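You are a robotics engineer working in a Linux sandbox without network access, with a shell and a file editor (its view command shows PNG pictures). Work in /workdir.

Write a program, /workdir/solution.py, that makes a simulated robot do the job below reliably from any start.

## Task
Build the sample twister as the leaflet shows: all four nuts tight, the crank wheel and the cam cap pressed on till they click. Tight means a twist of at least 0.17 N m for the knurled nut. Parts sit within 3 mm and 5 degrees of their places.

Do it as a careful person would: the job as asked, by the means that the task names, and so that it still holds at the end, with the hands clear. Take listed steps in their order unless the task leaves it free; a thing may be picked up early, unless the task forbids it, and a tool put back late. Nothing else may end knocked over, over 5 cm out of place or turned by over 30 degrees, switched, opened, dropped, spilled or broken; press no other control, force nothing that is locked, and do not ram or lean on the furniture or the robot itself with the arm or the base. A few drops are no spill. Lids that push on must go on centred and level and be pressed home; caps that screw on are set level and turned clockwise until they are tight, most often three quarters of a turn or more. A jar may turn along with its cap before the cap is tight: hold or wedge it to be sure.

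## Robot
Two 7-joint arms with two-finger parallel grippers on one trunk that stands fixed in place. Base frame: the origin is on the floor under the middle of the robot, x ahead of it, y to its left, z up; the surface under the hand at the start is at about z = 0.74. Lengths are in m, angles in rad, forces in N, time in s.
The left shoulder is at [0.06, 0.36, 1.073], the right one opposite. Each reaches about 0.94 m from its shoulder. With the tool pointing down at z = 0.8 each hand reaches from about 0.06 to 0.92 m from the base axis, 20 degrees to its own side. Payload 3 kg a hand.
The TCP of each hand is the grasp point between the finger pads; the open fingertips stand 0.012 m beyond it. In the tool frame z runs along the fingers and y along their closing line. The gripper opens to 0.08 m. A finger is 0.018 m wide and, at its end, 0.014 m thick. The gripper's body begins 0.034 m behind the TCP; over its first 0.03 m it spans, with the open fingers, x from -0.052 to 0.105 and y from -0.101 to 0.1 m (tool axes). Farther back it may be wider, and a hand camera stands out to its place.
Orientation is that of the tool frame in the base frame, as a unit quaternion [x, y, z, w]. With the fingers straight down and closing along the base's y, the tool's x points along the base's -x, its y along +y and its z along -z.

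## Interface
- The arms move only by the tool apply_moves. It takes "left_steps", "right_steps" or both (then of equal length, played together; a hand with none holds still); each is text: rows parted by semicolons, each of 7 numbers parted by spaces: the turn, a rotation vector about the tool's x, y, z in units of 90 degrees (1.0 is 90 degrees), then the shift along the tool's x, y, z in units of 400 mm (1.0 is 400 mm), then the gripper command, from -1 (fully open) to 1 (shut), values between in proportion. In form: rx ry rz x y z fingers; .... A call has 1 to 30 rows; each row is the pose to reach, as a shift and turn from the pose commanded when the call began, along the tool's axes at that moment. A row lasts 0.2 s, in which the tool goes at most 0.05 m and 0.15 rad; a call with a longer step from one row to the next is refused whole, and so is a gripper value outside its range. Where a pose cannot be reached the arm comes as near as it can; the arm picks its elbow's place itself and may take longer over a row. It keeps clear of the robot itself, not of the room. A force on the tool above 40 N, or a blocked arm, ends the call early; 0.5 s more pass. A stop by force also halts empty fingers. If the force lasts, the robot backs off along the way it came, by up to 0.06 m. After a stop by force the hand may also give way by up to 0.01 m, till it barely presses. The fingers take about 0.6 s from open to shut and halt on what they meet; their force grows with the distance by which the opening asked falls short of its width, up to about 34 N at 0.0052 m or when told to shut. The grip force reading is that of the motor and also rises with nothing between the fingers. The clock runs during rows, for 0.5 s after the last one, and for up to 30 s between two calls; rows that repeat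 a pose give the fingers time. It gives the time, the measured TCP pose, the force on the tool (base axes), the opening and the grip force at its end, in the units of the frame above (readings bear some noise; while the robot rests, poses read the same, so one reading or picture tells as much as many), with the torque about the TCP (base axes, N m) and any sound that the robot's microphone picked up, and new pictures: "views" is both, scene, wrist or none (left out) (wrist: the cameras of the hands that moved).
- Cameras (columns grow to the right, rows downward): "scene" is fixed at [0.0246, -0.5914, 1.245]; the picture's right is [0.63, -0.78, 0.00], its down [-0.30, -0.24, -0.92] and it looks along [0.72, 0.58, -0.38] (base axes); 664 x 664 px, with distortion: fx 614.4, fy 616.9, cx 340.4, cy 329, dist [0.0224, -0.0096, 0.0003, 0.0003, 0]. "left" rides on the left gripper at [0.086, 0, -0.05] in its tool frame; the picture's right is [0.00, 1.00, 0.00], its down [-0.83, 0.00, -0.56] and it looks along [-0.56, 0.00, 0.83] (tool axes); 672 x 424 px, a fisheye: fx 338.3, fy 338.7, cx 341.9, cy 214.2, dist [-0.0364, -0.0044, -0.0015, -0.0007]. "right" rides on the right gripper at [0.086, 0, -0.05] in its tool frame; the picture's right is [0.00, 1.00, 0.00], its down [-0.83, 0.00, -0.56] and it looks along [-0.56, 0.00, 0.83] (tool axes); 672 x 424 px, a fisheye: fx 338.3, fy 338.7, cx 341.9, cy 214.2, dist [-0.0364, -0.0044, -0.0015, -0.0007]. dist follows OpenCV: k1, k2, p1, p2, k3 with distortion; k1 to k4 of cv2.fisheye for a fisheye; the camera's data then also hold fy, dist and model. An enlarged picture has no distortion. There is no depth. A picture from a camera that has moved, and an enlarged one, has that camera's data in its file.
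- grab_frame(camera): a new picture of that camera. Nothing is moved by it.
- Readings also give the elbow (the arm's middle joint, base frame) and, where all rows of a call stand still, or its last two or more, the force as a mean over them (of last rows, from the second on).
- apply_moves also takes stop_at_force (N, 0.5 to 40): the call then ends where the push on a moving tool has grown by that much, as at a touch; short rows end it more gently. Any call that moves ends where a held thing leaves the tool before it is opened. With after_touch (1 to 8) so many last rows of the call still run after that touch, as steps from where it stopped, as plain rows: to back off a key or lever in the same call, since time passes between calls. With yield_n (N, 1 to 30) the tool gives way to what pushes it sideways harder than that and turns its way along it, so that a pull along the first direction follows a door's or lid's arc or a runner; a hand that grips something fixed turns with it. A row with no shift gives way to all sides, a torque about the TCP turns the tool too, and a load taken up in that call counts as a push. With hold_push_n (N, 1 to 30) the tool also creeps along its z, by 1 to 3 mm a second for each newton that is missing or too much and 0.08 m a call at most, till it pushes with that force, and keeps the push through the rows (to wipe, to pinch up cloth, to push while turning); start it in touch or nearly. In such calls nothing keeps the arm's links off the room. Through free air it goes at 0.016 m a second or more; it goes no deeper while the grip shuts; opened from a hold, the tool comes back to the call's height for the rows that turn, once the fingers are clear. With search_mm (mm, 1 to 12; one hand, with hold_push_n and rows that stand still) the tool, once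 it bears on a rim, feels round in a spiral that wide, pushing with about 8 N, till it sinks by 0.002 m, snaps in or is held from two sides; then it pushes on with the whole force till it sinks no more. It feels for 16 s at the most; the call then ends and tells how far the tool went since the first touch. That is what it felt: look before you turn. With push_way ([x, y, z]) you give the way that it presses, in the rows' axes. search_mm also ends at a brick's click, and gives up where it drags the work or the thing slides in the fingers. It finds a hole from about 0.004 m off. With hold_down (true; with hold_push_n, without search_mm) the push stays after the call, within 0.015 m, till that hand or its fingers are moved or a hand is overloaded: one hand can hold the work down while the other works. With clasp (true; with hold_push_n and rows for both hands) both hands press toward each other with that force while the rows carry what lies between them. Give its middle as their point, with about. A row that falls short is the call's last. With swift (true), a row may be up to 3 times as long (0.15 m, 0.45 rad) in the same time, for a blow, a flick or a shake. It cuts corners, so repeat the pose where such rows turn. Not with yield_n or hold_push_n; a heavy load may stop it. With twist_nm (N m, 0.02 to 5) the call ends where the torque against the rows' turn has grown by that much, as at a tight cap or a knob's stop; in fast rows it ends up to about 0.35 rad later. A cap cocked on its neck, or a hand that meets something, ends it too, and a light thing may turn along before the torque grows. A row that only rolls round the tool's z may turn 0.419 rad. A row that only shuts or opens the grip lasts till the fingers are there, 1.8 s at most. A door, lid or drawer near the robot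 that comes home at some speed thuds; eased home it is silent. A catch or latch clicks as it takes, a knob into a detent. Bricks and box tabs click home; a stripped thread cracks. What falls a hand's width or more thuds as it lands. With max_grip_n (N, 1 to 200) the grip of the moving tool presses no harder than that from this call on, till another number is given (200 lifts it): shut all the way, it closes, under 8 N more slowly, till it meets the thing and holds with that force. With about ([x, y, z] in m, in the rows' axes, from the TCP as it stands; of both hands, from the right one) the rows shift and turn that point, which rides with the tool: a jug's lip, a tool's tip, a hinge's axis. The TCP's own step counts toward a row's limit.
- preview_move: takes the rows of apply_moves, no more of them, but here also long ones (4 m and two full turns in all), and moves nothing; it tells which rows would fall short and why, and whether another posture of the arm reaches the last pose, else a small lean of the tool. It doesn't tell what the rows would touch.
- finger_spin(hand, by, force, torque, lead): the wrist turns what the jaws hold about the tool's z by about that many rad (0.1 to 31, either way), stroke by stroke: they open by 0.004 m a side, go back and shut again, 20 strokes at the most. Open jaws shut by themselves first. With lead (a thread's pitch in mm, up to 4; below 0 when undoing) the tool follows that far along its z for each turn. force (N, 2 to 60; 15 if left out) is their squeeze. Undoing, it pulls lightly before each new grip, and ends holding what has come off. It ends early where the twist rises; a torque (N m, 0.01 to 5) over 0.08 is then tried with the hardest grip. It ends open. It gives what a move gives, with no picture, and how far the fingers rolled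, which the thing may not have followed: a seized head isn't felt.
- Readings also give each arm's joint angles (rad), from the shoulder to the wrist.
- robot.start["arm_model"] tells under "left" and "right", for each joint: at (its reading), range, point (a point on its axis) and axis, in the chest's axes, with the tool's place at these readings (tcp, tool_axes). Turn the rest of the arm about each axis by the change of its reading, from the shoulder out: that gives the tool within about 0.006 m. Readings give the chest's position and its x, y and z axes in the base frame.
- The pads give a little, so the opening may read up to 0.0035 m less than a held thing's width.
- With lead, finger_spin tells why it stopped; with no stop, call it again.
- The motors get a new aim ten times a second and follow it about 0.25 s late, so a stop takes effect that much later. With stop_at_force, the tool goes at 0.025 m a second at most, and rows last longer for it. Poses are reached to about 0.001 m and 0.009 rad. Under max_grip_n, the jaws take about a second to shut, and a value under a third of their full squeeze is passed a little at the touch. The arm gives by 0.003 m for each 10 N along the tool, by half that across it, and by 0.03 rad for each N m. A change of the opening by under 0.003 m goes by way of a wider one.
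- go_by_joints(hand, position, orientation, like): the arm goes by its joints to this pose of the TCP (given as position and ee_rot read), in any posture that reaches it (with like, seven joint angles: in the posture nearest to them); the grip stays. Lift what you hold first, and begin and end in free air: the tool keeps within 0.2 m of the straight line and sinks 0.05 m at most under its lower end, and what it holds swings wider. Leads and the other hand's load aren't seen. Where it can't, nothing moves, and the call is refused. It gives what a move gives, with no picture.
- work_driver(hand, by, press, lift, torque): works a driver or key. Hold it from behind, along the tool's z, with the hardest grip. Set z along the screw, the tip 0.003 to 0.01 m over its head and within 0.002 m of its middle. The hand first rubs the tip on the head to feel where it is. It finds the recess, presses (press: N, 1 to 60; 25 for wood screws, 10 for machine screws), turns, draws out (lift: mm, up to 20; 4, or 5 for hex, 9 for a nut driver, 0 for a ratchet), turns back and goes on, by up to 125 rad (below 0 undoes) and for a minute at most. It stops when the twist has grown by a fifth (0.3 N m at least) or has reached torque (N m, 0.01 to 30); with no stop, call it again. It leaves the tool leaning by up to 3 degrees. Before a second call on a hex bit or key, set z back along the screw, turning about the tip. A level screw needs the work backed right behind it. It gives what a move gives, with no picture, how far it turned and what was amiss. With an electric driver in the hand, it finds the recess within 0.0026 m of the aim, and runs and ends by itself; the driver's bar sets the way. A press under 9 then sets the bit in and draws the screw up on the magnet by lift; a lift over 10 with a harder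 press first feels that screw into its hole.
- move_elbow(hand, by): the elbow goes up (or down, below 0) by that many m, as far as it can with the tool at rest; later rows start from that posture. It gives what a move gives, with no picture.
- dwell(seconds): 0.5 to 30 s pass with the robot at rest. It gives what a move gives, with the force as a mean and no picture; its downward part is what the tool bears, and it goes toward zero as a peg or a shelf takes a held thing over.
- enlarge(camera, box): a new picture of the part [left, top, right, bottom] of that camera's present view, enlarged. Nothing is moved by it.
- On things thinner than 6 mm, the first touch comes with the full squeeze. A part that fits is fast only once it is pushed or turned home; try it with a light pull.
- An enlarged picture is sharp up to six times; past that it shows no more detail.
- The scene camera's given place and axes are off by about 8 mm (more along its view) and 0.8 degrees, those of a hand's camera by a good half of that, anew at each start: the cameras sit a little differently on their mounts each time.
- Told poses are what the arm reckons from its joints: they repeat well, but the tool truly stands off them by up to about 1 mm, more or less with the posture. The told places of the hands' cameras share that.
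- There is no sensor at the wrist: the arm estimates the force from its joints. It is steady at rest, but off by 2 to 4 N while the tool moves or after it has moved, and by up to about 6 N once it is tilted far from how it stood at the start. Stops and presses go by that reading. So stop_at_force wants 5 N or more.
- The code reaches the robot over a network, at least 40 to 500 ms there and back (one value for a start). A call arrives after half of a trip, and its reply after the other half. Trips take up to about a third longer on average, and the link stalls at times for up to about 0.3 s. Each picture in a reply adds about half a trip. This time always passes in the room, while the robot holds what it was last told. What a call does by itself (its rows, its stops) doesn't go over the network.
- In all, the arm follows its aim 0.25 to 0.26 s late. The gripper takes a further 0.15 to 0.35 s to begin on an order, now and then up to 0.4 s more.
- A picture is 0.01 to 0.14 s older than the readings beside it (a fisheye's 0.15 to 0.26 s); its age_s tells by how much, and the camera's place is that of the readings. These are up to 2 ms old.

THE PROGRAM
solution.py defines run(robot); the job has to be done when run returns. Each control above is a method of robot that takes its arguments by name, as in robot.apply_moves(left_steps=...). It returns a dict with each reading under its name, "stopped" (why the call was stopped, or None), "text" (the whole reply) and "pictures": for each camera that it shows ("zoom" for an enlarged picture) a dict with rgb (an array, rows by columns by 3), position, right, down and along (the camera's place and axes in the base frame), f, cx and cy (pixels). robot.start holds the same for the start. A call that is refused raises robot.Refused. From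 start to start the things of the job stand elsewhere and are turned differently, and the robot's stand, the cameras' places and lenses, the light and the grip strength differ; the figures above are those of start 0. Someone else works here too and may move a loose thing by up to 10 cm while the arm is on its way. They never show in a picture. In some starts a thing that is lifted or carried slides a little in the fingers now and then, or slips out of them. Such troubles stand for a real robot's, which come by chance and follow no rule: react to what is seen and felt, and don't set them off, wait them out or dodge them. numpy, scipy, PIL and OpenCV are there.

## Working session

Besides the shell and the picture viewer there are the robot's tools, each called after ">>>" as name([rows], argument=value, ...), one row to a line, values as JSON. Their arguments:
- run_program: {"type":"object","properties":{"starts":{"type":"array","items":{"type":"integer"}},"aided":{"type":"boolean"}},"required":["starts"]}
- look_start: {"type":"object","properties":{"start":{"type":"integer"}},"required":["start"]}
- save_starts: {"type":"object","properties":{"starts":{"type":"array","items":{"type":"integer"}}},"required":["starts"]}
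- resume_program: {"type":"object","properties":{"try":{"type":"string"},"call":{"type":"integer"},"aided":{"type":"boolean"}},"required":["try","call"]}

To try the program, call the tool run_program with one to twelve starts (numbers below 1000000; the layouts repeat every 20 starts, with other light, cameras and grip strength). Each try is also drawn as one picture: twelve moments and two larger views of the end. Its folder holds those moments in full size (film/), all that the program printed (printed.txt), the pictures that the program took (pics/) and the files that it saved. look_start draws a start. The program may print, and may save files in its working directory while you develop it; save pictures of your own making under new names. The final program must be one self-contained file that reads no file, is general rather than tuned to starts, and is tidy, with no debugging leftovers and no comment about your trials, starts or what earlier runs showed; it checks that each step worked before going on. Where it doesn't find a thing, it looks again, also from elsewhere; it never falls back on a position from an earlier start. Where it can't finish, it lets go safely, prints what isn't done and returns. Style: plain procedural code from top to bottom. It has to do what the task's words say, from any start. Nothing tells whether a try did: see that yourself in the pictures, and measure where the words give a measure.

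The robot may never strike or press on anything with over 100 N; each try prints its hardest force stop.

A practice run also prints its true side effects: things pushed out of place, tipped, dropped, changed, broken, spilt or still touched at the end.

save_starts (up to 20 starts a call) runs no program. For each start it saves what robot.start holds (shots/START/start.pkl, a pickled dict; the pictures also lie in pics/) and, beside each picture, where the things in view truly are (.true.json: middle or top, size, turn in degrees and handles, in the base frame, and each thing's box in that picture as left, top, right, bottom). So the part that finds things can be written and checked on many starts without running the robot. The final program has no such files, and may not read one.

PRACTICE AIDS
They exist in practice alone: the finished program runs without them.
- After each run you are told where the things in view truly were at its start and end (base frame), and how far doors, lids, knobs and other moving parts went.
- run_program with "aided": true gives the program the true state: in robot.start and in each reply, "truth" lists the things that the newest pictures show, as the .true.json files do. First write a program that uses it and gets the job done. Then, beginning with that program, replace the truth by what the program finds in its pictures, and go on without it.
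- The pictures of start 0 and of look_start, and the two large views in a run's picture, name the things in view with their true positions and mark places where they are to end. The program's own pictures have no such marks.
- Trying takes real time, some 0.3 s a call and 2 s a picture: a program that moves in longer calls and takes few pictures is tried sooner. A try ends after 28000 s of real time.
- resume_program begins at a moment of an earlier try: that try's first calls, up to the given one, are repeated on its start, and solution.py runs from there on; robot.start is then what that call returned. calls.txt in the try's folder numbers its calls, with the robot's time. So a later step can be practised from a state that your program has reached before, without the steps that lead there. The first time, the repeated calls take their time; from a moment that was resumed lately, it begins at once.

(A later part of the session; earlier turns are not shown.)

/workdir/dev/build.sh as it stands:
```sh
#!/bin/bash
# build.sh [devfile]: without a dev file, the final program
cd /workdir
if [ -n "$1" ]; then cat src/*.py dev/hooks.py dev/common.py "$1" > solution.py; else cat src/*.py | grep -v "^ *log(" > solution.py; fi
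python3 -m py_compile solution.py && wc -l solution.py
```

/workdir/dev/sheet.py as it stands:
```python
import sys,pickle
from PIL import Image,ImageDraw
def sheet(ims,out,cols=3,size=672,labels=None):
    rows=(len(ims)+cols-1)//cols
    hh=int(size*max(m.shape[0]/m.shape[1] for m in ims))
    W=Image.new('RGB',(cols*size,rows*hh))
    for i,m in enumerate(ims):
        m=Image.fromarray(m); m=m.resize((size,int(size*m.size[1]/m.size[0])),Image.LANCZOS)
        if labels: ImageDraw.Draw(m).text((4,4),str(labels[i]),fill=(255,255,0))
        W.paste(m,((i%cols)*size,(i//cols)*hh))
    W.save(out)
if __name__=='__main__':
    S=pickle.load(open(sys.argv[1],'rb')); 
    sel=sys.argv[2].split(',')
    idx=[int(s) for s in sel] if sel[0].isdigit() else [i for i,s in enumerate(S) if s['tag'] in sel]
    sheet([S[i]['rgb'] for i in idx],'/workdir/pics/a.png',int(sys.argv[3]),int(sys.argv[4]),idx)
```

View /workdir/runs/023_start118/film.png

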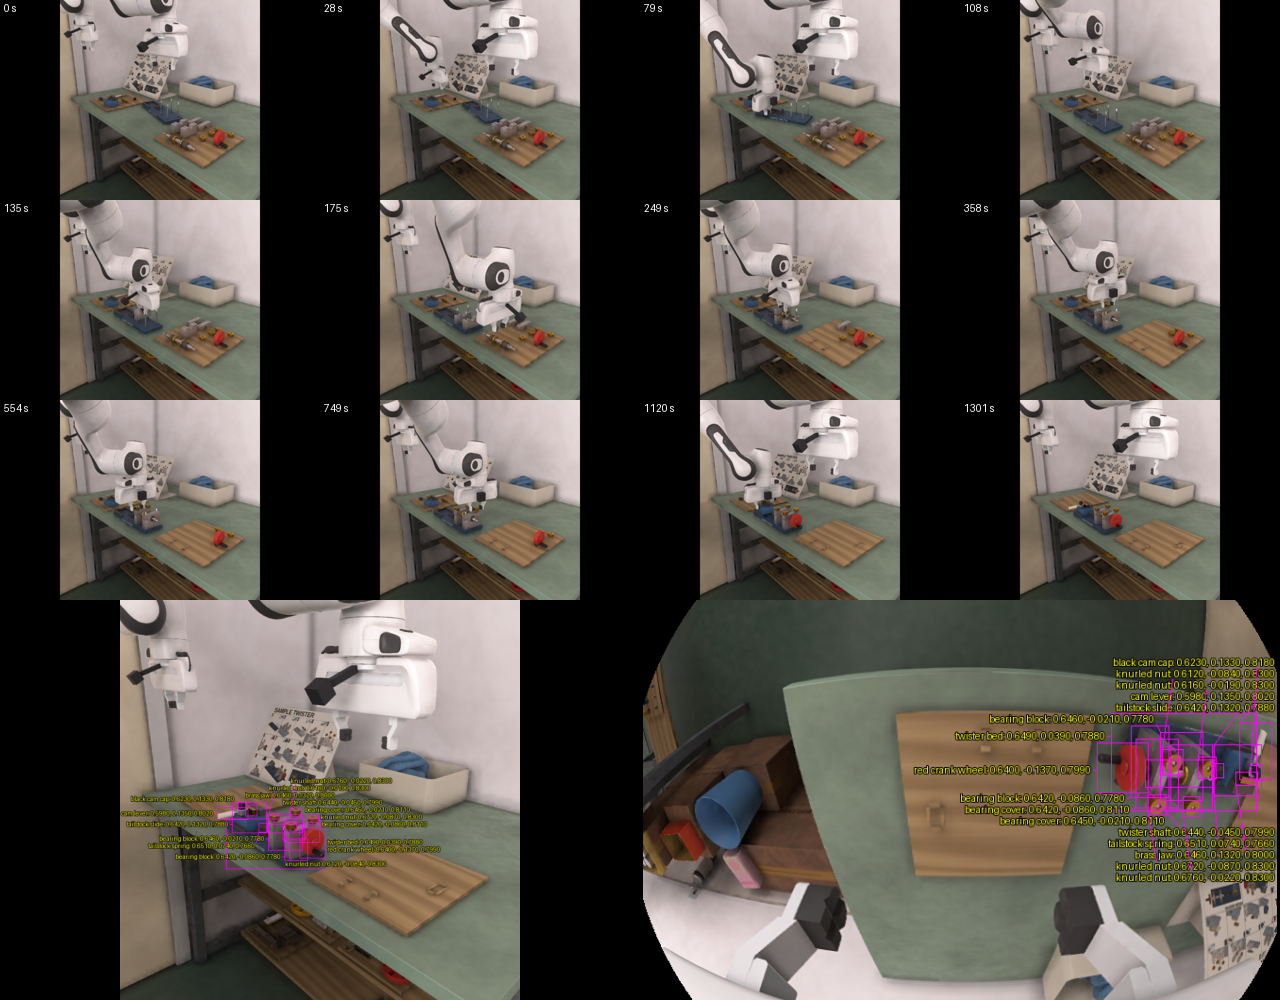

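```bash
cd /workdir && cat dev/hooks.py | head -80; cat runs/023_start118/printed.txt | head; tail -5 runs/023_start118/calls.txt | cut -c1-200
```

```text
import pickle, time, traceback, sys, resource
np.set_printoptions(precision=2, suppress=True, linewidth=200)
SHOTS = []
LOG = open('log.txt', 'w')
def log(*a):
    print(f"[{state.get('calls', 0)} t={state['readings']['t']:.0f}]", *a, file=LOG, flush=True)
_take = take_picture
def take_picture(hand, centre=None, radius=None):
    for i in range(len(SHOTS)):
        if 'rgb' in SHOTS[i] and sys.getrefcount(SHOTS[i]) <= 2: del SHOTS[i]['rgb']; SHOTS[i]['cache'] = {}
    p = _take(hand, centre, radius); cv2.imwrite(f'shot{len(SHOTS)}.png', p['rgb'][..., ::-1], [cv2.IMWRITE_PNG_COMPRESSION, 1]); SHOTS.append(p); state['calls'] = state.get('calls', 0) + 1
    p['things'] = [dict(t) for t in state['things']]; p['mount'] = state['mount'][hand].copy()
    log('picture', len(SHOTS) - 1, hand); return p
_command = command
def command(control, **arguments):
    r = _command(control, **arguments); state['calls'] = state.get('calls', 0) + 1
    h = arguments.get('hand') or ('left' if 'left_steps' in arguments else 'right')
    T = tool(h); R = state['readings']
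    extra = {k: v for k, v in arguments.items() if 'steps' not in k and k != 'hand'}
    known = ('stopped', 'text', 't', 'pictures', 'truth', 'right_mean force')
    more = {k: v for k, v in r.items() if k not in known and not k.startswith(('left_', 'right_', 'chest', 'left joints', 'right joints', 'stops so', 'stopped in'))}
    log('   ', control if control != 'apply_moves' else '', h[0], T[:3, 3], f"yaw={hand_yaw(T):.1f} F={R[h+'_force']} M={R[h+'_ft_torque']} w={opening(h):.1f} gf={R[h+'_grip_force']}", extra or '', more or '', (r['stopped'] or '').replace('stopped in ','').replace('the force on the tool ','')[:70])
    return r
def truth():
    out = {}
    for cam in ('scene', 'left', 'right'):
        r = state['robot'].grab_frame(camera=cam)
        for t in r.get('truth') or []:
            out[(t['name'], tuple(t['centre']))] = t
    return list(out.values())
def strip(p): return {k: ({} if k == 'cache' else v) for k, v in p.items() if k != 'rgb'}
def dump(name='shots.pkl', **more):
    pickle.dump(dict(shots=[strip(p) for p in SHOTS], mount=state['mount'], white=state['white'], boards=state['boards'], things=state['things'], **more), open(name, 'wb'))
def brief(t):
    T = t['pose']; return f"{t['kind']}({T[0,3]:.1f},{T[1,3]:.1f},{T[2,3]:.1f},{yaw_of(T):.1f}|{t.get('support',0):.2f})"
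def save(name):
    keep = {k: v for k, v in state.items() if k not in ('robot', 'readings', 'overviews')}
    keep['readings'] = {k: v for k, v in state['readings'].items() if k not in ('pictures', 'truth')}
    pickle.dump(keep, open(f'state_{name}.pkl', 'wb')); print(name, state['calls'], end='; ')
def restore(robot, path):
    state.update(pickle.load(open('/workdir/runs/' + path, 'rb')), robot=robot)
    state.setdefault('readings', dict(robot.start))
_fit = fit
def fit(things, pictures, *a, **k):
    _fit(things, pictures, *a, **k)
    if len(pictures) == 1 and len(things) > 1: pictures[0]['after'] = [dict(t) for t in things] + [dict(t) for t in (a[0] if a else ())]

class Spy:
    """logs every truth entry that is new"""
    def __init__(self, robot): self._r = robot; self.start = robot.start; self.Refused = robot.Refused; self.seen = set(); self.quiet = True; self.note(robot.start)
    def note(self, r):
        new = []
        for t in r.get('truth') or []:
            key = (t['name'], tuple(round(c * 1000) for c in t['centre']), t['yaw'], t['tilt'])
            if not any(k[0] == key[0] and norm(np.subtract(k[1], key[1])) < 2.5 and abs(wrap(k[2] - key[2])) < 3 and abs(k[3] - key[3]) < 2 for k in self.seen):
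                self.seen.add(key); new.append(f"{t['name'].split()[-1]}{key[1]} y{t['yaw']:.0f} t{t['tilt']}")
        if new and 'readings' in state: log('TRUTH', '; '.join(new))
    def __getattr__(self, name):
        def call(**k):
            r = getattr(self._r, name)(**k)
            if r.get('pictures'): self.note(r)
            return r
        return call
The twister is built.
1435 s 248 MB
405 1296.1 s apply_moves
406 1297.9 s apply_moves
407 1299.2 s apply_moves
408 1299.3 s enlarge
409 1301.2 s apply_moves
```

>>> run_program(starts=[130,131,132,133,134,135,140,142])

```text
start 130: the program ran to its end; ended at 1849 s after 658 calls; force stops 0; side effects: none; picture: runs/024_start130/film.png
truly, at the start (base frame, m): twister bed middle [0.85, 0.029, 0.788], turned -77.0 degrees; bearing block middle [0.712, -0.195, 0.771], turned -88.0 degrees; bearing cover middle [0.819, -0.191, 0.76], turned -88.0 degrees; bearing block middle [0.714, -0.25, 0.771], turned -88.0 degrees; bearing cover middle [0.821, -0.246, 0.76], turned -88.0 degrees; twister shaft middle [0.625, -0.273, 0.764], turned 2.0 degrees; tailstock slide middle [0.661, 0.299, 0.781], turned -91.0 degrees; tailstock spring middle [0.654, 0.424, 0.759], turned 179.0 degrees; brass jaw middle [0.751, 0.297, 0.757], turned -91.0 degrees; cam lever middle [0.788, 0.411, 0.756], turned -91.0 degrees; knurled nut middle [0.842, -0.31, 0.757], turned -88.0 degrees; knurled nut middle [0.79, -0.312, 0.757], turned -88.0 degrees; knurled nut middle [0.844, -0.37, 0.757], turned -88.0 degrees; knurled nut middle [0.727, -0.315, 0.757], turned -88.0 degrees; red crank wheel middle [0.748, -0.392, 0.778], turned -178.0 degrees; black cam cap middle [0.826, 0.295, 0.757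], turned -91.0 degrees
truly, at the end (base frame, m): twister bed middle [0.65, 0.019, 0.788], turned -96.0 degrees; bearing block middle [0.644, -0.04, 0.778], turned -96.0 degrees; bearing cover middle [0.644, -0.04, 0.811], turned -96.0 degrees; bearing block middle [0.637, -0.105, 0.778], turned -96.0 degrees; bearing cover middle [0.637, -0.105, 0.811], turned -96.0 degrees; twister shaft middle [0.642, -0.064, 0.799], turned 174.0 degrees; tailstock slide middle [0.649, 0.112, 0.788], turned -96.0 degrees; tailstock spring middle [0.653, 0.055, 0.766], turned -5.0 degrees; brass jaw middle [0.751, 0.296, 0.757], turned -91.0 degrees; cam lever middle [0.788, 0.411, 0.756], turned -91.0 degrees; knurled nut middle [0.667, -0.108, 0.83], turned -142.0 degrees; knurled nut middle [0.614, -0.037, 0.83], turned -156.0 degrees; knurled nut middle [0.607, -0.102, 0.83], turned -152.0 degrees; knurled nut middle [0.674, -0.044, 0.83], turned -94.0 degrees; red crank wheel middle [0.633, -0.156, 0.799], turned 174.0 degrees; black cam cap middle [0.826, 0.295, 0.757], turned -91.0 degrees
Stopped: a spring is not to be found. Not fitted: spring, jaw, lever, cap.

start 131: the program ran to its end; ended at 1281 s after 345 calls; force stops 0; side effects: none; picture: runs/024_start131/film.png
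truly, at the start (base frame, m): twister bed middle [0.833, 0.066, 0.788], turned -102.0 degrees; bearing block middle [0.726, -0.177, 0.771], turned -95.0 degrees; bearing cover middle [0.833, -0.186, 0.76], turned -95.0 degrees; bearing block middle [0.722, -0.232, 0.771], turned -95.0 degrees; bearing cover middle [0.828, -0.241, 0.76], turned -95.0 degrees; twister shaft middle [0.63, -0.245, 0.764], turned -5.0 degrees; tailstock slide middle [0.653, 0.312, 0.781], turned -91.0 degrees; tailstock spring middle [0.646, 0.437, 0.759], turned 179.0 degrees; brass jaw middle [0.743, 0.311, 0.757], turned -91.0 degrees; cam lever middle [0.779, 0.425, 0.756], turned -91.0 degrees; knurled nut middle [0.841, -0.307, 0.757], turned -95.0 degrees; knurled nut middle [0.789, -0.303, 0.757], turned -95.0 degrees; knurled nut middle [0.836, -0.367, 0.757], turned -95.0 degrees; knurled nut middle [0.727, -0.298, 0.757], turned -95.0 degrees; red crank wheel middle [0.739, -0.377, 0.778], turned 175.0 degrees; black cam cap middle [0.818, 0.31, 0.757], turned -91.0 degrees
truly, at the end (base frame, m): twister bed middle [0.645, 0.053, 0.788], turned -92.0 degrees; bearing block middle [0.643, -0.007, 0.778], turned -92.0 degrees; bearing cover middle [0.642, -0.007, 0.811], turned -92.0 degrees; bearing block middle [0.64, -0.072, 0.778], turned -92.0 degrees; bearing cover middle [0.64, -0.072, 0.811], turned -92.0 degrees; twister shaft middle [0.642, -0.032, 0.799], turned -2.0 degrees; tailstock slide middle [0.638, 0.145, 0.788], turned -92.0 degrees; tailstock spring middle [0.646, 0.089, 0.766], turned -2.0 degrees; brass jaw middle [0.643, 0.145, 0.8], turned -92.0 degrees; cam lever middle [0.593, 0.147, 0.802], turned -94.0 degrees; knurled nut middle [0.67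, -0.073, 0.83], turned -150.0 degrees; knurled nut middle [0.613, -0.006, 0.83], turned -158.0 degrees; knurled nut middle [0.61, -0.071, 0.83], turned -155.0 degrees; knurled nut middle [0.673, -0.008, 0.83], turned 159.0 degrees; red crank wheel middle [0.638, -0.124, 0.799], turned 178.0 degrees; black cam cap middle [0.619, 0.146, 0.818], turned -77.0 degrees
The twister is built.

start 132: the program ran to its end; ended at 851 s after 463 calls; force stops 1, the hardest at 44 N; side effects: none; picture: runs/024_start132/film.png
truly, at the start (base frame, m): twister bed middle [0.818, 0.041, 0.788], turned -79.0 degrees; bearing block middle [0.711, -0.175, 0.771], turned -90.0 degrees; bearing cover middle [0.818, -0.174, 0.76], turned -90.0 degrees; bearing block middle [0.712, -0.23, 0.771], turned -90.0 degrees; bearing cover middle [0.819, -0.229, 0.76], turned -90.0 degrees; twister shaft middle [0.622, -0.25, 0.764], turned 0.0 degrees; tailstock slide middle [0.654, 0.289, 0.781], turned -88.0 degrees; tailstock spring middle [0.642, 0.414, 0.759], turned -178.0 degrees; brass jaw middle [0.744, 0.292, 0.757], turned -88.0 degrees; cam lever middle [0.776, 0.408, 0.756], turned -88.0 degrees; knurled nut middle [0.837, -0.294, 0.757], turned -90.0 degrees; knurled nut middle [0.785, -0.294, 0.757], turned -90.0 degrees; knurled nut middle [0.838, -0.354, 0.757], turned -90.0 degrees; knurled nut middle [0.722, -0.295, 0.757], turned -90.0 degrees; red crank wheel middle [0.741, -0.372, 0.778], turned -180.0 degrees; black cam cap middle [0.819, 0.294, 0.757], turned -88.0 degrees
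truly, at the end (base frame, m): twister bed middle [0.698, -0.046, 0.788], turned -76.0 degrees; bearing block middle [0.721, -0.219, 0.771], turned -82.0 degrees; bearing cover middle [0.827, -0.204, 0.76], turned -82.0 degrees; bearing block middle [0.728, -0.273, 0.771], turned -82.0 degrees; bearing cover middle [0.834, -0.258, 0.76], turned -82.0 degrees; twister shaft middle [0.642, -0.305, 0.765], turned -172.0 degrees; tailstock slide middle [0.654, 0.289, 0.781], turned -88.0 degrees; tailstock spring middle [0.642, 0.414, 0.759], turned -178.0 degrees; brass jaw middle [0.744, 0.292, 0.757], turned -88.0 degrees; cam lever middle [0.776, 0.408, 0.756], turned -88.0 degrees; knurled nut middle [0.862, -0.32, 0.757], turned -82.0 degrees; knurled nut middle [0.81, -0.328, 0.757], turned -82.0 degrees; knurled nut middle [0.87, -0.38, 0.757], turned -82.0 degrees; knurled nut middle [0.747, -0.336, 0.757], turned -82.0 degrees; red crank wheel middle [0.777, -0.411, 0.778], turned -172.0 degrees; black cam cap middle [0.819, 0.294, 0.757], turned -88.0 degrees
Stopped: a block could not be fitted. Not fitted: block, block, shaft, cover, cover, nut, nut, nut, nut, wheel, slide, spring, jaw, lever, cap.

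start 133: the program ran to its end; ended at 1256 s after 347 calls; force stops 0; side effects: none; picture: runs/024_start133/film.png
truly, at the start (base frame, m): twister bed middle [0.841, 0.031, 0.788], turned -95.0 degrees; bearing block middle [0.731, -0.182, 0.771], turned -94.0 degrees; bearing cover middle [0.838, -0.19, 0.76], turned -94.0 degrees; bearing block middle [0.727, -0.237, 0.771], turned -94.0 degrees; bearing cover middle [0.833, -0.244, 0.76], turned -94.0 degrees; twister shaft middle [0.635, -0.25, 0.764], turned -5.0 degrees; tailstock slide middle [0.684, 0.28, 0.781], turned -81.0 degrees; tailstock spring middle [0.656, 0.402, 0.759], turned -171.0 degrees; brass jaw middle [0.773, 0.294, 0.757], turned -81.0 degrees; cam lever middle [0.79, 0.412, 0.756], turned -81.0 degrees; knurled nut middle [0.847, -0.311, 0.757], turned -94.0 degrees; knurled nut middle [0.795, -0.307, 0.757], turned -94.0 degrees; knurled nut middle [0.842, -0.37, 0.757], turned -94.0 degrees; knurled nut middle [0.732, -0.302, 0.757], turned -94.0 degrees; red crank wheel middle [0.744, -0.381, 0.778], turned 176.0 degrees; black cam cap middle [0.847, 0.305, 0.757], turned -81.0 degrees
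truly, at the end (base frame, m): twister bed middle [0.644, 0.027, 0.788], turned -91.0 degrees; bearing block middle [0.642, -0.033, 0.778], turned -91.0 degrees; bearing cover middle [0.642, -0.033, 0.811], turned -91.0 degrees; bearing block middle [0.641, -0.099, 0.778], turned -91.0 degrees; bearing cover middle [0.641, -0.098, 0.811], turned -91.0 degrees; twister shaft middle [0.642, -0.058, 0.799], turned 179.0 degrees; tailstock slide middle [0.635, 0.119, 0.788], turned -91.0 degrees; tailstock spring middle [0.646, 0.062, 0.766], turned 179.0 degrees; brass jaw middle [0.638, 0.119, 0.8], turned -91.0 degrees; cam lever middle [0.59, 0.121, 0.802], turned -92.0 degrees; knurled nut middle [0.671, -0.099, 0.83], turned -146.0 degrees; knurled nut middle [0.613, -0.033, 0.83], turned -154.0 degrees; knurled nut middle [0.611, -0.098, 0.83], turned -166.0 degrees; knurled nut middle [0.673, -0.034, 0.83], turned 171.0 degrees; red crank wheel middle [0.64, -0.15, 0.799], turned 179.0 degrees; black cam cap middle [0.616, 0.12, 0.818], turned -68.0 degrees
The twister is built.

start 134: the program ran to its end; ended at 1368 s after 399 calls; force stops 0; side effects: none; picture: runs/024_start134/film.png
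truly, at the start (base frame, m): twister bed middle [0.837, 0.061, 0.788], turned -81.0 degrees; bearing block middle [0.721, -0.185, 0.771], turned -90.0 degrees; bearing cover middle [0.828, -0.185, 0.76], turned -90.0 degrees; bearing block middle [0.721, -0.24, 0.771], turned -90.0 degrees; bearing cover middle [0.828, -0.24, 0.76], turned -90.0 degrees; twister shaft middle [0.631, -0.26, 0.764], turned 0.0 degrees; tailstock slide middle [0.671, 0.308, 0.781], turned -88.0 degrees; tailstock spring middle [0.657, 0.433, 0.759], turned -178.0 degrees; brass jaw middle [0.761, 0.311, 0.757], turned -88.0 degrees; cam lever middle [0.791, 0.427, 0.756], turned -88.0 degrees; knurled nut middle [0.846, -0.305, 0.757], turned -90.0 degrees; knurled nut middle [0.794, -0.305, 0.757], turned -90.0 degrees; knurled nut middle [0.846, -0.365, 0.757], turned -90.0 degrees; knurled nut middle [0.731, -0.305, 0.757], turned -90.0 degrees; red crank wheel middle [0.749, -0.383, 0.778], turned 180.0 degrees; black cam cap middle [0.836, 0.314, 0.757], turned -88.0 degrees
truly, at the end (base frame, m): twister bed middle [0.645, 0.05, 0.788], turned -94.0 degrees; bearing block middle [0.64, -0.01, 0.778], turned -94.0 degrees; bearing cover middle [0.64, -0.01, 0.811], turned -94.0 degrees; bearing block middle [0.636, -0.074, 0.778], turned -94.0 degrees; bearing cover middle [0.636, -0.074, 0.811], turned -94.0 degrees; twister shaft middle [0.639, -0.034, 0.799], turned 176.0 degrees; tailstock slide middle [0.64, 0.143, 0.788], turned -94.0 degrees; tailstock spring middle [0.648, 0.086, 0.766], turned 174.0 degrees; brass jaw middle [0.643, 0.142, 0.8], turned -94.0 degrees; cam lever middle [0.596, 0.146, 0.802], turned -95.0 degrees; knurled nut middle [0.666, -0.076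, 0.83], turned -79.0 degrees; knurled nut middle [0.611, -0.008, 0.83], turned -152.0 degrees; knurled nut middle [0.606, -0.072, 0.83], turned -154.0 degrees; knurled nut middle [0.671, -0.012, 0.83], turned -100.0 degrees; red crank wheel middle [0.633, -0.126, 0.799], turned 176.0 degrees; black cam cap middle [0.621, 0.144, 0.818], turned -77.0 degrees
The twister is built.

start 135: the program ran to its end; ended at 1602 s after 421 calls; force stops 0; side effects: none; picture: runs/024_start135/film.png
truly, at the start (base frame, m): twister bed middle [0.846, 0.022, 0.788], turned -61.0 degrees; bearing block middle [0.716, -0.194, 0.771], turned -90.0 degrees; bearing cover middle [0.823, -0.195, 0.76], turned -90.0 degrees; bearing block middle [0.716, -0.249, 0.771], turned -90.0 degrees; bearing cover middle [0.823, -0.25, 0.76], turned -90.0 degrees; twister shaft middle [0.626, -0.269, 0.764], turned -1.0 degrees; tailstock slide middle [0.665, 0.302, 0.781], turned -88.0 degrees; tailstock spring middle [0.652, 0.427, 0.759], turned -178.0 degrees; brass jaw middle [0.755, 0.305, 0.757], turned -88.0 degrees; cam lever middle [0.786, 0.421, 0.756], turned -88.0 degrees; knurled nut middle [0.841, -0.315, 0.757], turned -90.0 degrees; knurled nut middle [0.789, -0.315, 0.757], turned -90.0 degrees; knurled nut middle [0.84, -0.375, 0.757], turned -90.0 degrees; knurled nut middle [0.726, -0.314, 0.757], turned -90.0 degrees; red crank wheel middle [0.743, -0.392, 0.778], turned 179.0 degrees; black cam cap middle [0.83, 0.307, 0.757], turned -88.0 degrees
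truly, at the end (base frame, m): twister bed middle [0.65, 0.033, 0.788], turned -97.0 degrees; bearing block middle [0.643, -0.027, 0.778], turned -97.0 degrees; bearing cover middle [0.643, -0.027, 0.811], turned -97.0 degrees; bearing block middle [0.635, -0.091, 0.778], turned -97.0 degrees; bearing cover middle [0.635, -0.092, 0.811], turned -97.0 degrees; twister shaft middle [0.64, -0.051, 0.799], turned -7.0 degrees; tailstock slide middle [0.65, 0.126, 0.788], turned -97.0 degrees; tailstock spring middle [0.654, 0.069, 0.766], turned -7.0 degrees; brass jaw middle [0.654, 0.125, 0.8], turned -97.0 degrees; cam lever middle [0.606, 0.132, 0.802], turned -98.0 degrees; knurled nut middle [0.665, -0.095, 0.83], turned -147.0 degrees; knurled nut middle [0.613, -0.023, 0.83], turned -153.0 degrees; knurled nut middle [0.605, -0.088, 0.83], turned -147.0 degrees; knurled nut middle [0.673, -0.031, 0.83], turned -101.0 degrees; red crank wheel middle [0.629, -0.142, 0.799], turned 173.0 degrees; black cam cap middle [0.632, 0.128, 0.818], turned -81.0 degrees
The twister is built.

start 140: the program ran to its end; ended at 1526 s after 447 calls; force stops 0; side effects: none; picture: runs/024_start140/film.png
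truly, at the start (base frame, m): twister bed middle [0.826, 0.053, 0.788], turned -104.0 degrees; bearing block middle [0.721, -0.187, 0.771], turned -90.0 degrees; bearing cover middle [0.828, -0.187, 0.76], turned -90.0 degrees; bearing block middle [0.721, -0.242, 0.771], turned -90.0 degrees; bearing cover middle [0.828, -0.242, 0.76], turned -90.0 degrees; twister shaft middle [0.631, -0.262, 0.764], turned 0.0 degrees; tailstock slide middle [0.656, 0.31, 0.781], turned -90.0 degrees; tailstock spring middle [0.647, 0.435, 0.759], turned 180.0 degrees; brass jaw middle [0.746, 0.31, 0.757], turned -90.0 degrees; cam lever middle [0.781, 0.425, 0.756], turned -90.0 degrees; knurled nut middle [0.846, -0.307, 0.757], turned -90.0 degrees; knurled nut middle [0.794, -0.307, 0.757], turned -90.0 degrees; knurled nut middle [0.846, -0.367, 0.757], turned -90.0 degrees; knurled nut middle [0.731, -0.307, 0.757], turned -90.0 degrees; red crank wheel middle [0.749, -0.385, 0.778], turned 180.0 degrees; black cam cap middle [0.821, 0.31, 0.757], turned -90.0 degrees
truly, at the end (base frame, m): twister bed middle [0.648, 0.039, 0.788], turned -93.0 degrees; bearing block middle [0.644, -0.021, 0.778], turned -93.0 degrees; bearing cover middle [0.644, -0.021, 0.811], turned -93.0 degrees; bearing block middle [0.641, -0.086, 0.778], turned -93.0 degrees; bearing cover middle [0.64, -0.086, 0.811], turned -93.0 degrees; twister shaft middle [0.643, -0.045, 0.799], turned -3.0 degrees; tailstock slide middle [0.642, 0.132, 0.788], turned -93.0 degrees; tailstock spring middle [0.65, 0.076, 0.766], turned 176.0 degrees; brass jaw middle [0.646, 0.132, 0.8], turned -93.0 degrees; cam lever middle [0.598, 0.139, 0.802], turned -104.0 degrees; knurled nut middle [0.67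, -0.088, 0.83], turned -149.0 degrees; knurled nut middle [0.614, -0.02, 0.83], turned -160.0 degrees; knurled nut middle [0.611, -0.085, 0.83], turned -167.0 degrees; knurled nut middle [0.674, -0.023, 0.83], turned -104.0 degrees; red crank wheel middle [0.638, -0.137, 0.799], turned 177.0 degrees; black cam cap middle [0.623, 0.133, 0.818], turned -76.0 degrees
The twister is built.

start 142: the program ran to its end; ended at 1567 s after 393 calls; force stops 0; side effects: none; picture: runs/024_start142/film.png
truly, at the start (base frame, m): twister bed middle [0.844, 0.057, 0.788], turned -91.0 degrees; bearing block middle [0.721, -0.185, 0.771], turned -90.0 degrees; bearing cover middle [0.828, -0.185, 0.76], turned -90.0 degrees; bearing block middle [0.721, -0.24, 0.771], turned -90.0 degrees; bearing cover middle [0.828, -0.24, 0.76], turned -90.0 degrees; twister shaft middle [0.631, -0.26, 0.764], turned 0.0 degrees; tailstock slide middle [0.668, 0.291, 0.781], turned -90.0 degrees; tailstock spring middle [0.658, 0.416, 0.759], turned -180.0 degrees; brass jaw middle [0.758, 0.292, 0.757], turned -90.0 degrees; cam lever middle [0.792, 0.407, 0.756], turned -90.0 degrees; knurled nut middle [0.846, -0.305, 0.757], turned -90.0 degrees; knurled nut middle [0.794, -0.305, 0.757], turned -90.0 degrees; knurled nut middle [0.846, -0.365, 0.757], turned -90.0 degrees; knurled nut middle [0.731, -0.305, 0.757], turned -90.0 degrees; red crank wheel middle [0.749, -0.383, 0.778], turned 180.0 degrees; black cam cap middle [0.833, 0.292, 0.757], turned -90.0 degrees
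truly, at the end (base frame, m): twister bed middle [0.644, 0.033, 0.788], turned -93.0 degrees; bearing block middle [0.641, -0.027, 0.778], turned -93.0 degrees; bearing cover middle [0.641, -0.026, 0.811], turned -93.0 degrees; bearing block middle [0.638, -0.092, 0.778], turned -93.0 degrees; bearing cover middle [0.638, -0.092, 0.811], turned -93.0 degrees; twister shaft middle [0.64, -0.051, 0.799], turned 177.0 degrees; tailstock slide middle [0.637, 0.126, 0.788], turned -93.0 degrees; tailstock spring middle [0.645, 0.069, 0.766], turned -3.0 degrees; brass jaw middle [0.641, 0.126, 0.8], turned -93.0 degrees; cam lever middle [0.593, 0.128, 0.802], turned -93.0 degrees; knurled nut middle [0.668, -0.093, 0.83], turned -154.0 degrees; knurled nut middle [0.611, -0.025, 0.83], turned -127.0 degrees; knurled nut middle [0.608, -0.09, 0.83], turned -151.0 degrees; knurled nut middle [0.671, -0.028, 0.83], turned -102.0 degrees; red crank wheel middle [0.636, -0.143, 0.799], turned 177.0 degrees; black cam cap middle [0.619, 0.127, 0.818], turned -77.0 degrees
The twister is built.
```

View /workdir/runs/024_start132/film.png

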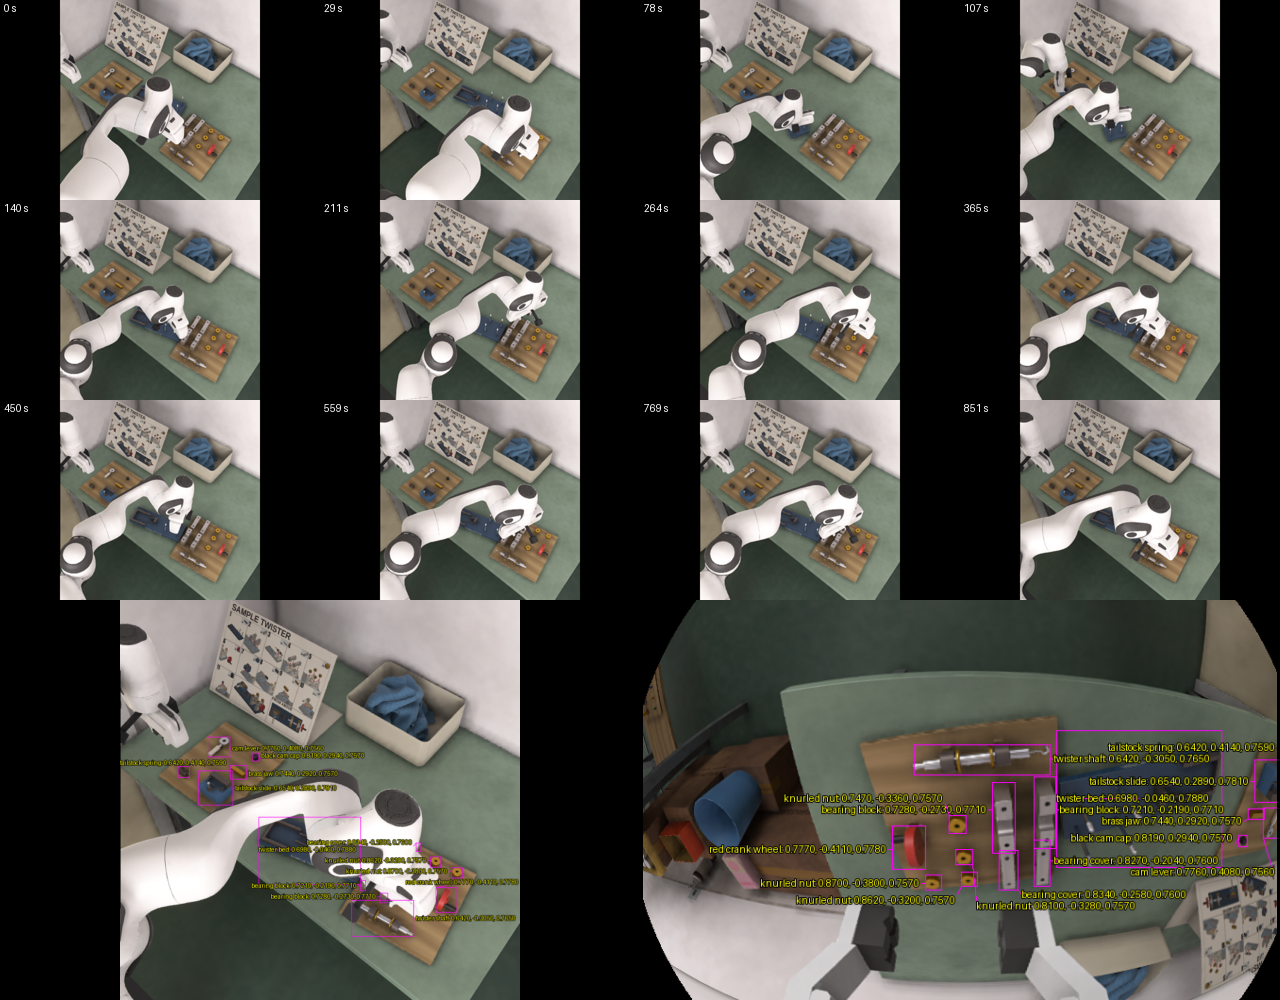

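```bash
cd /workdir && cp solution.py dev/final_024.py; head -90 runs/024_start132/calls.txt | awk '{printf "%s %s %s | ", $1,$2,$4}'; echo; ls runs/024_start132/pics | head -60 | tr '\n' ' '; cat dev/v.py; cat dev/off.py; cat dev/common.py; cat dev/plain.py
```

```text
1 1.4 apply_moves | 2 3.4 apply_moves | 3 3.4 grab_frame | 4 4.9 apply_moves | 5 6.8 apply_moves | 6 6.9 grab_frame | 7 8.4 apply_moves | 8 10.4 apply_moves | 9 10.5 enlarge | 10 13.3 apply_moves | 11 13.4 enlarge | 12 17.8 apply_moves | 13 17.9 enlarge | 14 22.6 apply_moves | 15 22.6 enlarge | 16 26.7 apply_moves | 17 26.8 enlarge | 18 29.5 apply_moves | 19 31.4 apply_moves | 20 31.5 enlarge | 21 34.3 apply_moves | 22 34.4 enlarge | 23 38.8 apply_moves | 24 38.9 enlarge | 25 43.3 apply_moves | 26 43.4 enlarge | 27 47.4 apply_moves | 28 47.5 enlarge | 29 54.0 apply_moves | 30 56.8 apply_moves | 31 56.9 enlarge | 32 63.7 apply_moves | 33 64.9 apply_moves | 34 67.8 apply_moves | 35 69.9 apply_moves | 36 71.3 apply_moves | 37 77.9 apply_moves | 38 79.3 apply_moves | 39 80.1 apply_moves | 40 81.3 apply_moves | 41 82.0 apply_moves | 42 83.1 apply_moves | 43 83.8 apply_moves | 44 83.9 enlarge | 45 85.8 apply_moves | 46 85.9 enlarge | 47 87.9 apply_moves | 48 88.6 apply_moves | 49 88.7 enlarge | 50 90.5 apply_moves | 51 91.7 apply_moves | 52 91.8 enlarge | 53 96.1 apply_moves | 54 97.6 apply_moves | 55 100.8 apply_moves | 56 107.4 apply_moves | 57 114.0 apply_moves | 58 118.6 apply_moves | 59 119.8 apply_moves | 60 123.2 apply_moves | 61 123.9 apply_moves | 62 125.1 apply_moves | 63 125.9 apply_moves | 64 126.7 apply_moves | 65 128.5 apply_moves | 66 128.5 enlarge | 67 129.9 apply_moves | 68 133.8 apply_moves | 69 134.6 apply_moves | 70 136.0 apply_moves | 71 136.1 enlarge | 72 140.3 apply_moves | 73 141.5 apply_moves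 | 74 144.7 apply_moves | 75 144.8 enlarge | 76 148.0 apply_moves | 77 148.1 enlarge | 78 151.3 apply_moves | 79 151.4 enlarge | 80 153.8 apply_moves | 81 153.9 enlarge | 82 157.1 apply_moves | 83 157.2 enlarge | 84 160.4 apply_moves | 85 160.5 enlarge | 86 170.0 apply_moves | 87 170.0 enlarge | 88 173.3 apply_moves | 89 173.3 enlarge | 90 176.6 apply_moves | 
000_left.json 000_left.png 000_right.json 000_right.png 000_scene.json 000_scene.png 003_left.json 003_left.png 007_right.json 007_right.png 010_zoom.json 010_zoom.png 013_zoom.json 013_zoom.png 015_zoom.json 015_zoom.png 018_zoom.json 018_zoom.png 020_zoom.json 020_zoom.png 024_zoom.json 024_zoom.png 026_zoom.json 026_zoom.png 029_zoom.json 029_zoom.png 031_zoom.json 031_zoom.png 034_zoom.json 034_zoom.png 038_zoom.json 038_zoom.png 055_zoom.json 055_zoom.png 057_zoom.json 057_zoom.png 061_zoom.json 061_zoom.png 064_zoom.json 064_zoom.png 082_zoom.json 082_zoom.png 088_zoom.json 088_zoom.png 093_zoom.json 093_zoom.png 096_zoom.json 096_zoom.png 098_zoom.json 098_zoom.png 100_zoom.json 100_zoom.png 103_zoom.json 103_zoom.png 105_zoom.json 105_zoom.png 108_zoom.json 108_zoom.png 110_zoom.json 110_zoom.png exec(open('/workdir/dev/off.py').read())
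# v.py run idx idx ... : draws the things as they stood after each picture's fit
d=load(f'runs/{sys.argv[1]}/shots.pkl'); S=d['shots']; ims=[]
raw='raw' in sys.argv
for i in [int(a) for a in sys.argv[2:] if a!='raw']:
    p=S[i]; i%=len(S); state['mount'][p['hand']]=p['mount'] if i>12 or len(S)<12 else d['mount'][p['hand']]
    ims.append(p['rgb'] if raw else draw(p,p.get('after') or (S[i+1]['things'] if i+1<len(S) else d['things'])))
show(ims,min(3,len(ims)),672)
import glob,pickle,sys,time
exec(compile(''.join(open(f).read() for f in sorted(glob.glob('/workdir/src/[a-y]_*.py'))),'lib','exec'))
sys.path.insert(0,'/workdir/dev')
from sheet import sheet
np.set_printoptions(precision=2, suppress=True, linewidth=200)
NAME={'twister bed':'bed','bearing block':'block','bearing cover':'cover','twister shaft':'shaft','tailstock slide':'slide','tailstock spring':'spring','brass jaw':'jaw','cam lever':'lever','knurled nut':'nut','red crank wheel':'wheel','black cam cap':'cap'}
import os
class Shot(dict):
    def __missing__(self,k):
        if k!='rgb': raise KeyError(k)
        self['rgb']=cv2.imread(self['file'])[...,::-1].copy(); return self['rgb']
def log(*a): print(*a)
def brief(t):
    T = t['pose']; return f"{t['kind']}({T[0,3]:.1f},{T[1,3]:.1f},{T[2,3]:.1f},{yaw_of(T):.1f}|{t.get('support',0):.2f})"
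def load(path):
    d=pickle.load(open(path,'rb'))
    if 'shots' in d: d['shots']=[Shot(p,file=f'{os.path.dirname(path)}/shot{i}.png') for i,p in enumerate(d['shots'])]
    for t in d['things']+[t for p in d.get('shots',[]) for t in p['things']]: t.setdefault('astray',False); t.setdefault('fitted',False)
    state.clear(); state.update(mount=d['mount'],white=d['white'],boards=d['boards'],things=d['things'],bed=next((t for t in d['things'] if t['kind']=='bed'),None),cradles=[])
    return d
def true_thing(t):
    k=NAME[t['name']]; c=np.array(t['centre'])*1000; yaw=t['yaw']+{'shaft':-90,'spring':90,'wheel':90}.get(k,0)
    z=740 if k=='bed' else 749+AXIS_HEIGHT.get(k,0)
    off={'shaft':(7,0,0),'wheel':(-21.75,0,0),'lever':(0,25.7,0)}.get(k,(0,0,0))
    return new_thing(k,pose((c[0],c[1],z),rot('z',yaw))@pose(off))
def draw(p,things,others=()):
    im=p['rgb'].copy()
    for t in things:
        P,_=visible_edges(t,p,list(things)+list(others),1.5)
        if len(P)<5: continue
        m=match_edges(t,p,list(things)+list(others),1.2)
        hit=((abs(m['found'])<max(0.55,1.2/m['scale']))&(m['strength']>0)).any(1)
        for u,g in zip(pixels_of(p,carry_points(t['pose'],P)),hit): cv2.circle(im,tuple(int(v*16) for v in u),20,(0,255,0) if g else (255,0,0),-1,cv2.LINE_AA,4)
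    return im
def show(ims,cols=3,size=600,labels=None): sheet(ims,'/workdir/pics/a.png',cols,size,labels)
def load004():
    import json
    S=pickle.load(open('/workdir/runs/004_start0/shots.pkl','rb')); st=json.load(open('/workdir/dev/dims.json'))
    d=load('/workdir/runs/007_start0/cal.pkl'); last=None; vid=-1
    for h in HANDS: state['mount'][h]=from_vector(np.array(st['cam'][h][:6]))
    for p in S:
        p['first']= last is None or np.abs(last-p['tcp']).max()>1e-3
        vid+=p['first']; last=p['tcp']; T=p['tcp'].copy(); T[:3,3]*=1000; v=st['view'][str(vid)]
        p.update(told=pose(v[:3])@pose(np.array(p['position'])*1000,Rotation.from_matrix(np.c_[p['right'],p['down'],p['along']]).as_matrix())@from_vector(np.r_[0,0,0,np.array(v[3:])*0.1]),tool=T,opening=80,shift=np.zeros(3),cache={})
    TH={k:new_thing(k,pose(np.array(o['p'][:3])+(0,0,AXIS_HEIGHT.get(k,0)),rot('z',o['p'][3]))) for k,o in st['obj'].items()}
    return S,TH
def refit(kind,build,d,groups,fixed=(),reaches=(1.5,1,0.7,0.5,0.5),wobble=0.3):
    """groups: list of (thing, pictures, others); fits the dict d of dimensions with the poses"""
    keys=[k for k in d if k not in fixed]
    for reach in reaches:
        SHAPES[kind]=build(d); rows=[];F=[];Wt=[]
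        pics=[(gi,p) for gi,g in enumerate(groups) for p in g[1]]; n=len(keys)+6*len(groups)+3*len(pics)
        for j,(gi,p) in enumerate(pics):
            th,_,oth=groups[gi]; m=match_edges(th,p,oth,reach)
            if not m: continue
            eye=carry_points(inv(th['pose']),camera_pose(p)[:3,3]); sp=1.5 if reach<2 else 2.5
            P,_=outline(SHAPES[kind],eye,sp); V,_=visible_edges(th,p,oth,sp)
            idx=np.array([np.argmin(abs(P-v).sum(1)) for v in V]); R=np.zeros((len(V),n))
            for i,k in enumerate(keys):
                for e in (1e-4,-1e-4):
                    P2,_=outline(build({**d,k:d[k]+e}),eye,sp)
                    if len(P2)==len(P): R[:,i]=((P2-P)[idx]*m['by_thing'][:,:3]).sum(1)/e; break
            R[:,len(keys)+6*gi:][:,:6]=m['by_thing']; R[:,len(keys)+6*len(groups)+3*j:][:,:3]=m['by_shift']
            rows.append(R);F.append(m['found']);Wt.append(m['strength'])
        J=np.vstack(rows);F=np.vstack(F);Wt=np.vstack(Wt)
        K=np.concatenate([np.ones(len(keys))]+[1/(g[0]['slack']*0.3+1e-4)**2 for g in groups]+[np.full(3*len(pics),1/wobble**2)])
        mv=np.r_[np.zeros(len(keys)+6*len(groups)),np.concatenate([p['shift'] for _,p in pics])]; c=np.zeros(n)
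        for sh in (1,.7,.5,.4,.3,.3):
            near=1/(1+((F-(J@c)[:,None])/(sh*max(reach,0.7)))**2)**2; w=4*near*near*Wt/((near*Wt).sum(1,keepdims=True)+1e-9)
            c=np.linalg.solve((J.T*w.sum(1))@J+np.diag(K),J.T@(w*F).sum(1)-K*mv)
        for i,k in enumerate(keys): d[k]+=c[i]
        for gi,g in enumerate(groups): g[0]['pose']=g[0]['pose']@from_vector(c[len(keys)+6*gi:][:6])
        for j,(_,p) in enumerate(pics): p['shift']=p['shift']+c[len(keys)+6*len(groups)+3*j:][:3]
    SHAPES[kind]=build(d)
    print(kind,{k:round(float(v),2) for k,v in d.items()},[round(edge_support([m for m in [match_edges(groups[gi][0],p,groups[gi][2],1.2)] if m]),2) for gi,p in pics])
def shots(run):
    d=pickle.load(open(f'/workdir/runs/{run}/shots.pkl','rb')); S=d['shots']
    for i,p in enumerate(S): p['next']=p.get('after') or (S[i+1]['things'] if i+1<len(S) else d['things'])
    return S
def near(p,kind,place):
    return dict(min([t for t in p['next'] if t['kind']==kind],key=lambda t:norm(t['pose'][:3,3]-place)))
_run = run
def run(robot):
    t0 = time.time()
    try:
        _run(Spy(robot))
    except Exception:
        log(traceback.format_exc())
        print(traceback.format_exc()[-200:])
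    print(round(time.time() - t0), 's', resource.getrusage(resource.RUSAGE_SELF).ru_maxrss // 1024, 'MB')
    dump()
```

```bash
cd /workdir && dev/build.sh dev/plain.py && cat dev/lg.sh dev/ev.sh
```

```text
1971 solution.py
#!/bin/bash
# lg.sh RUN : the log without plain moves
grep -v "^\[[0-9]* t=[0-9]*\]      [rl] .*gf=[-0-9.]* *\({'stop_at_force': [0-9]*}\)\? *$" /workdir/runs/$1/log.txt | sed -e "s/{'by': 31[^}]*}//; s/{'stop_at_force': \([0-9]*\)}/S\1/; s/(right hand)//; s/(left hand)//; s/changed by as much.*/chg/; s/ M=\[[^]]*\]//; s/  */ /g" | cut -c1-${2:-200}
#!/bin/bash
# ev.sh RUN [from-call] [to-call]: the events of a run
/workdir/dev/lg.sh $1 250 | grep "=====\|DROP\|LOST\|inspect\|review\| turn \|nudge\|STUCK\|left the\|refused\|Error\|heard\|left -\?[3-9]\.\|left [1-9][0-9]$X" | sed 's/np.float32//; s/array//; s/ (the readings.*//; s/; the commanded.*//; s/ t=[0-9]*//; s/\([0-9][0-9]\)\.[0-9]*/\1/g; s/F=\[[^]]*\] //' | awk -v a=${2:-0} -v b=${3:-99999} '{n=substr($1,2)+0; if(n>=a&&n<=b)print}' | cut -c1-${W:-140}
```

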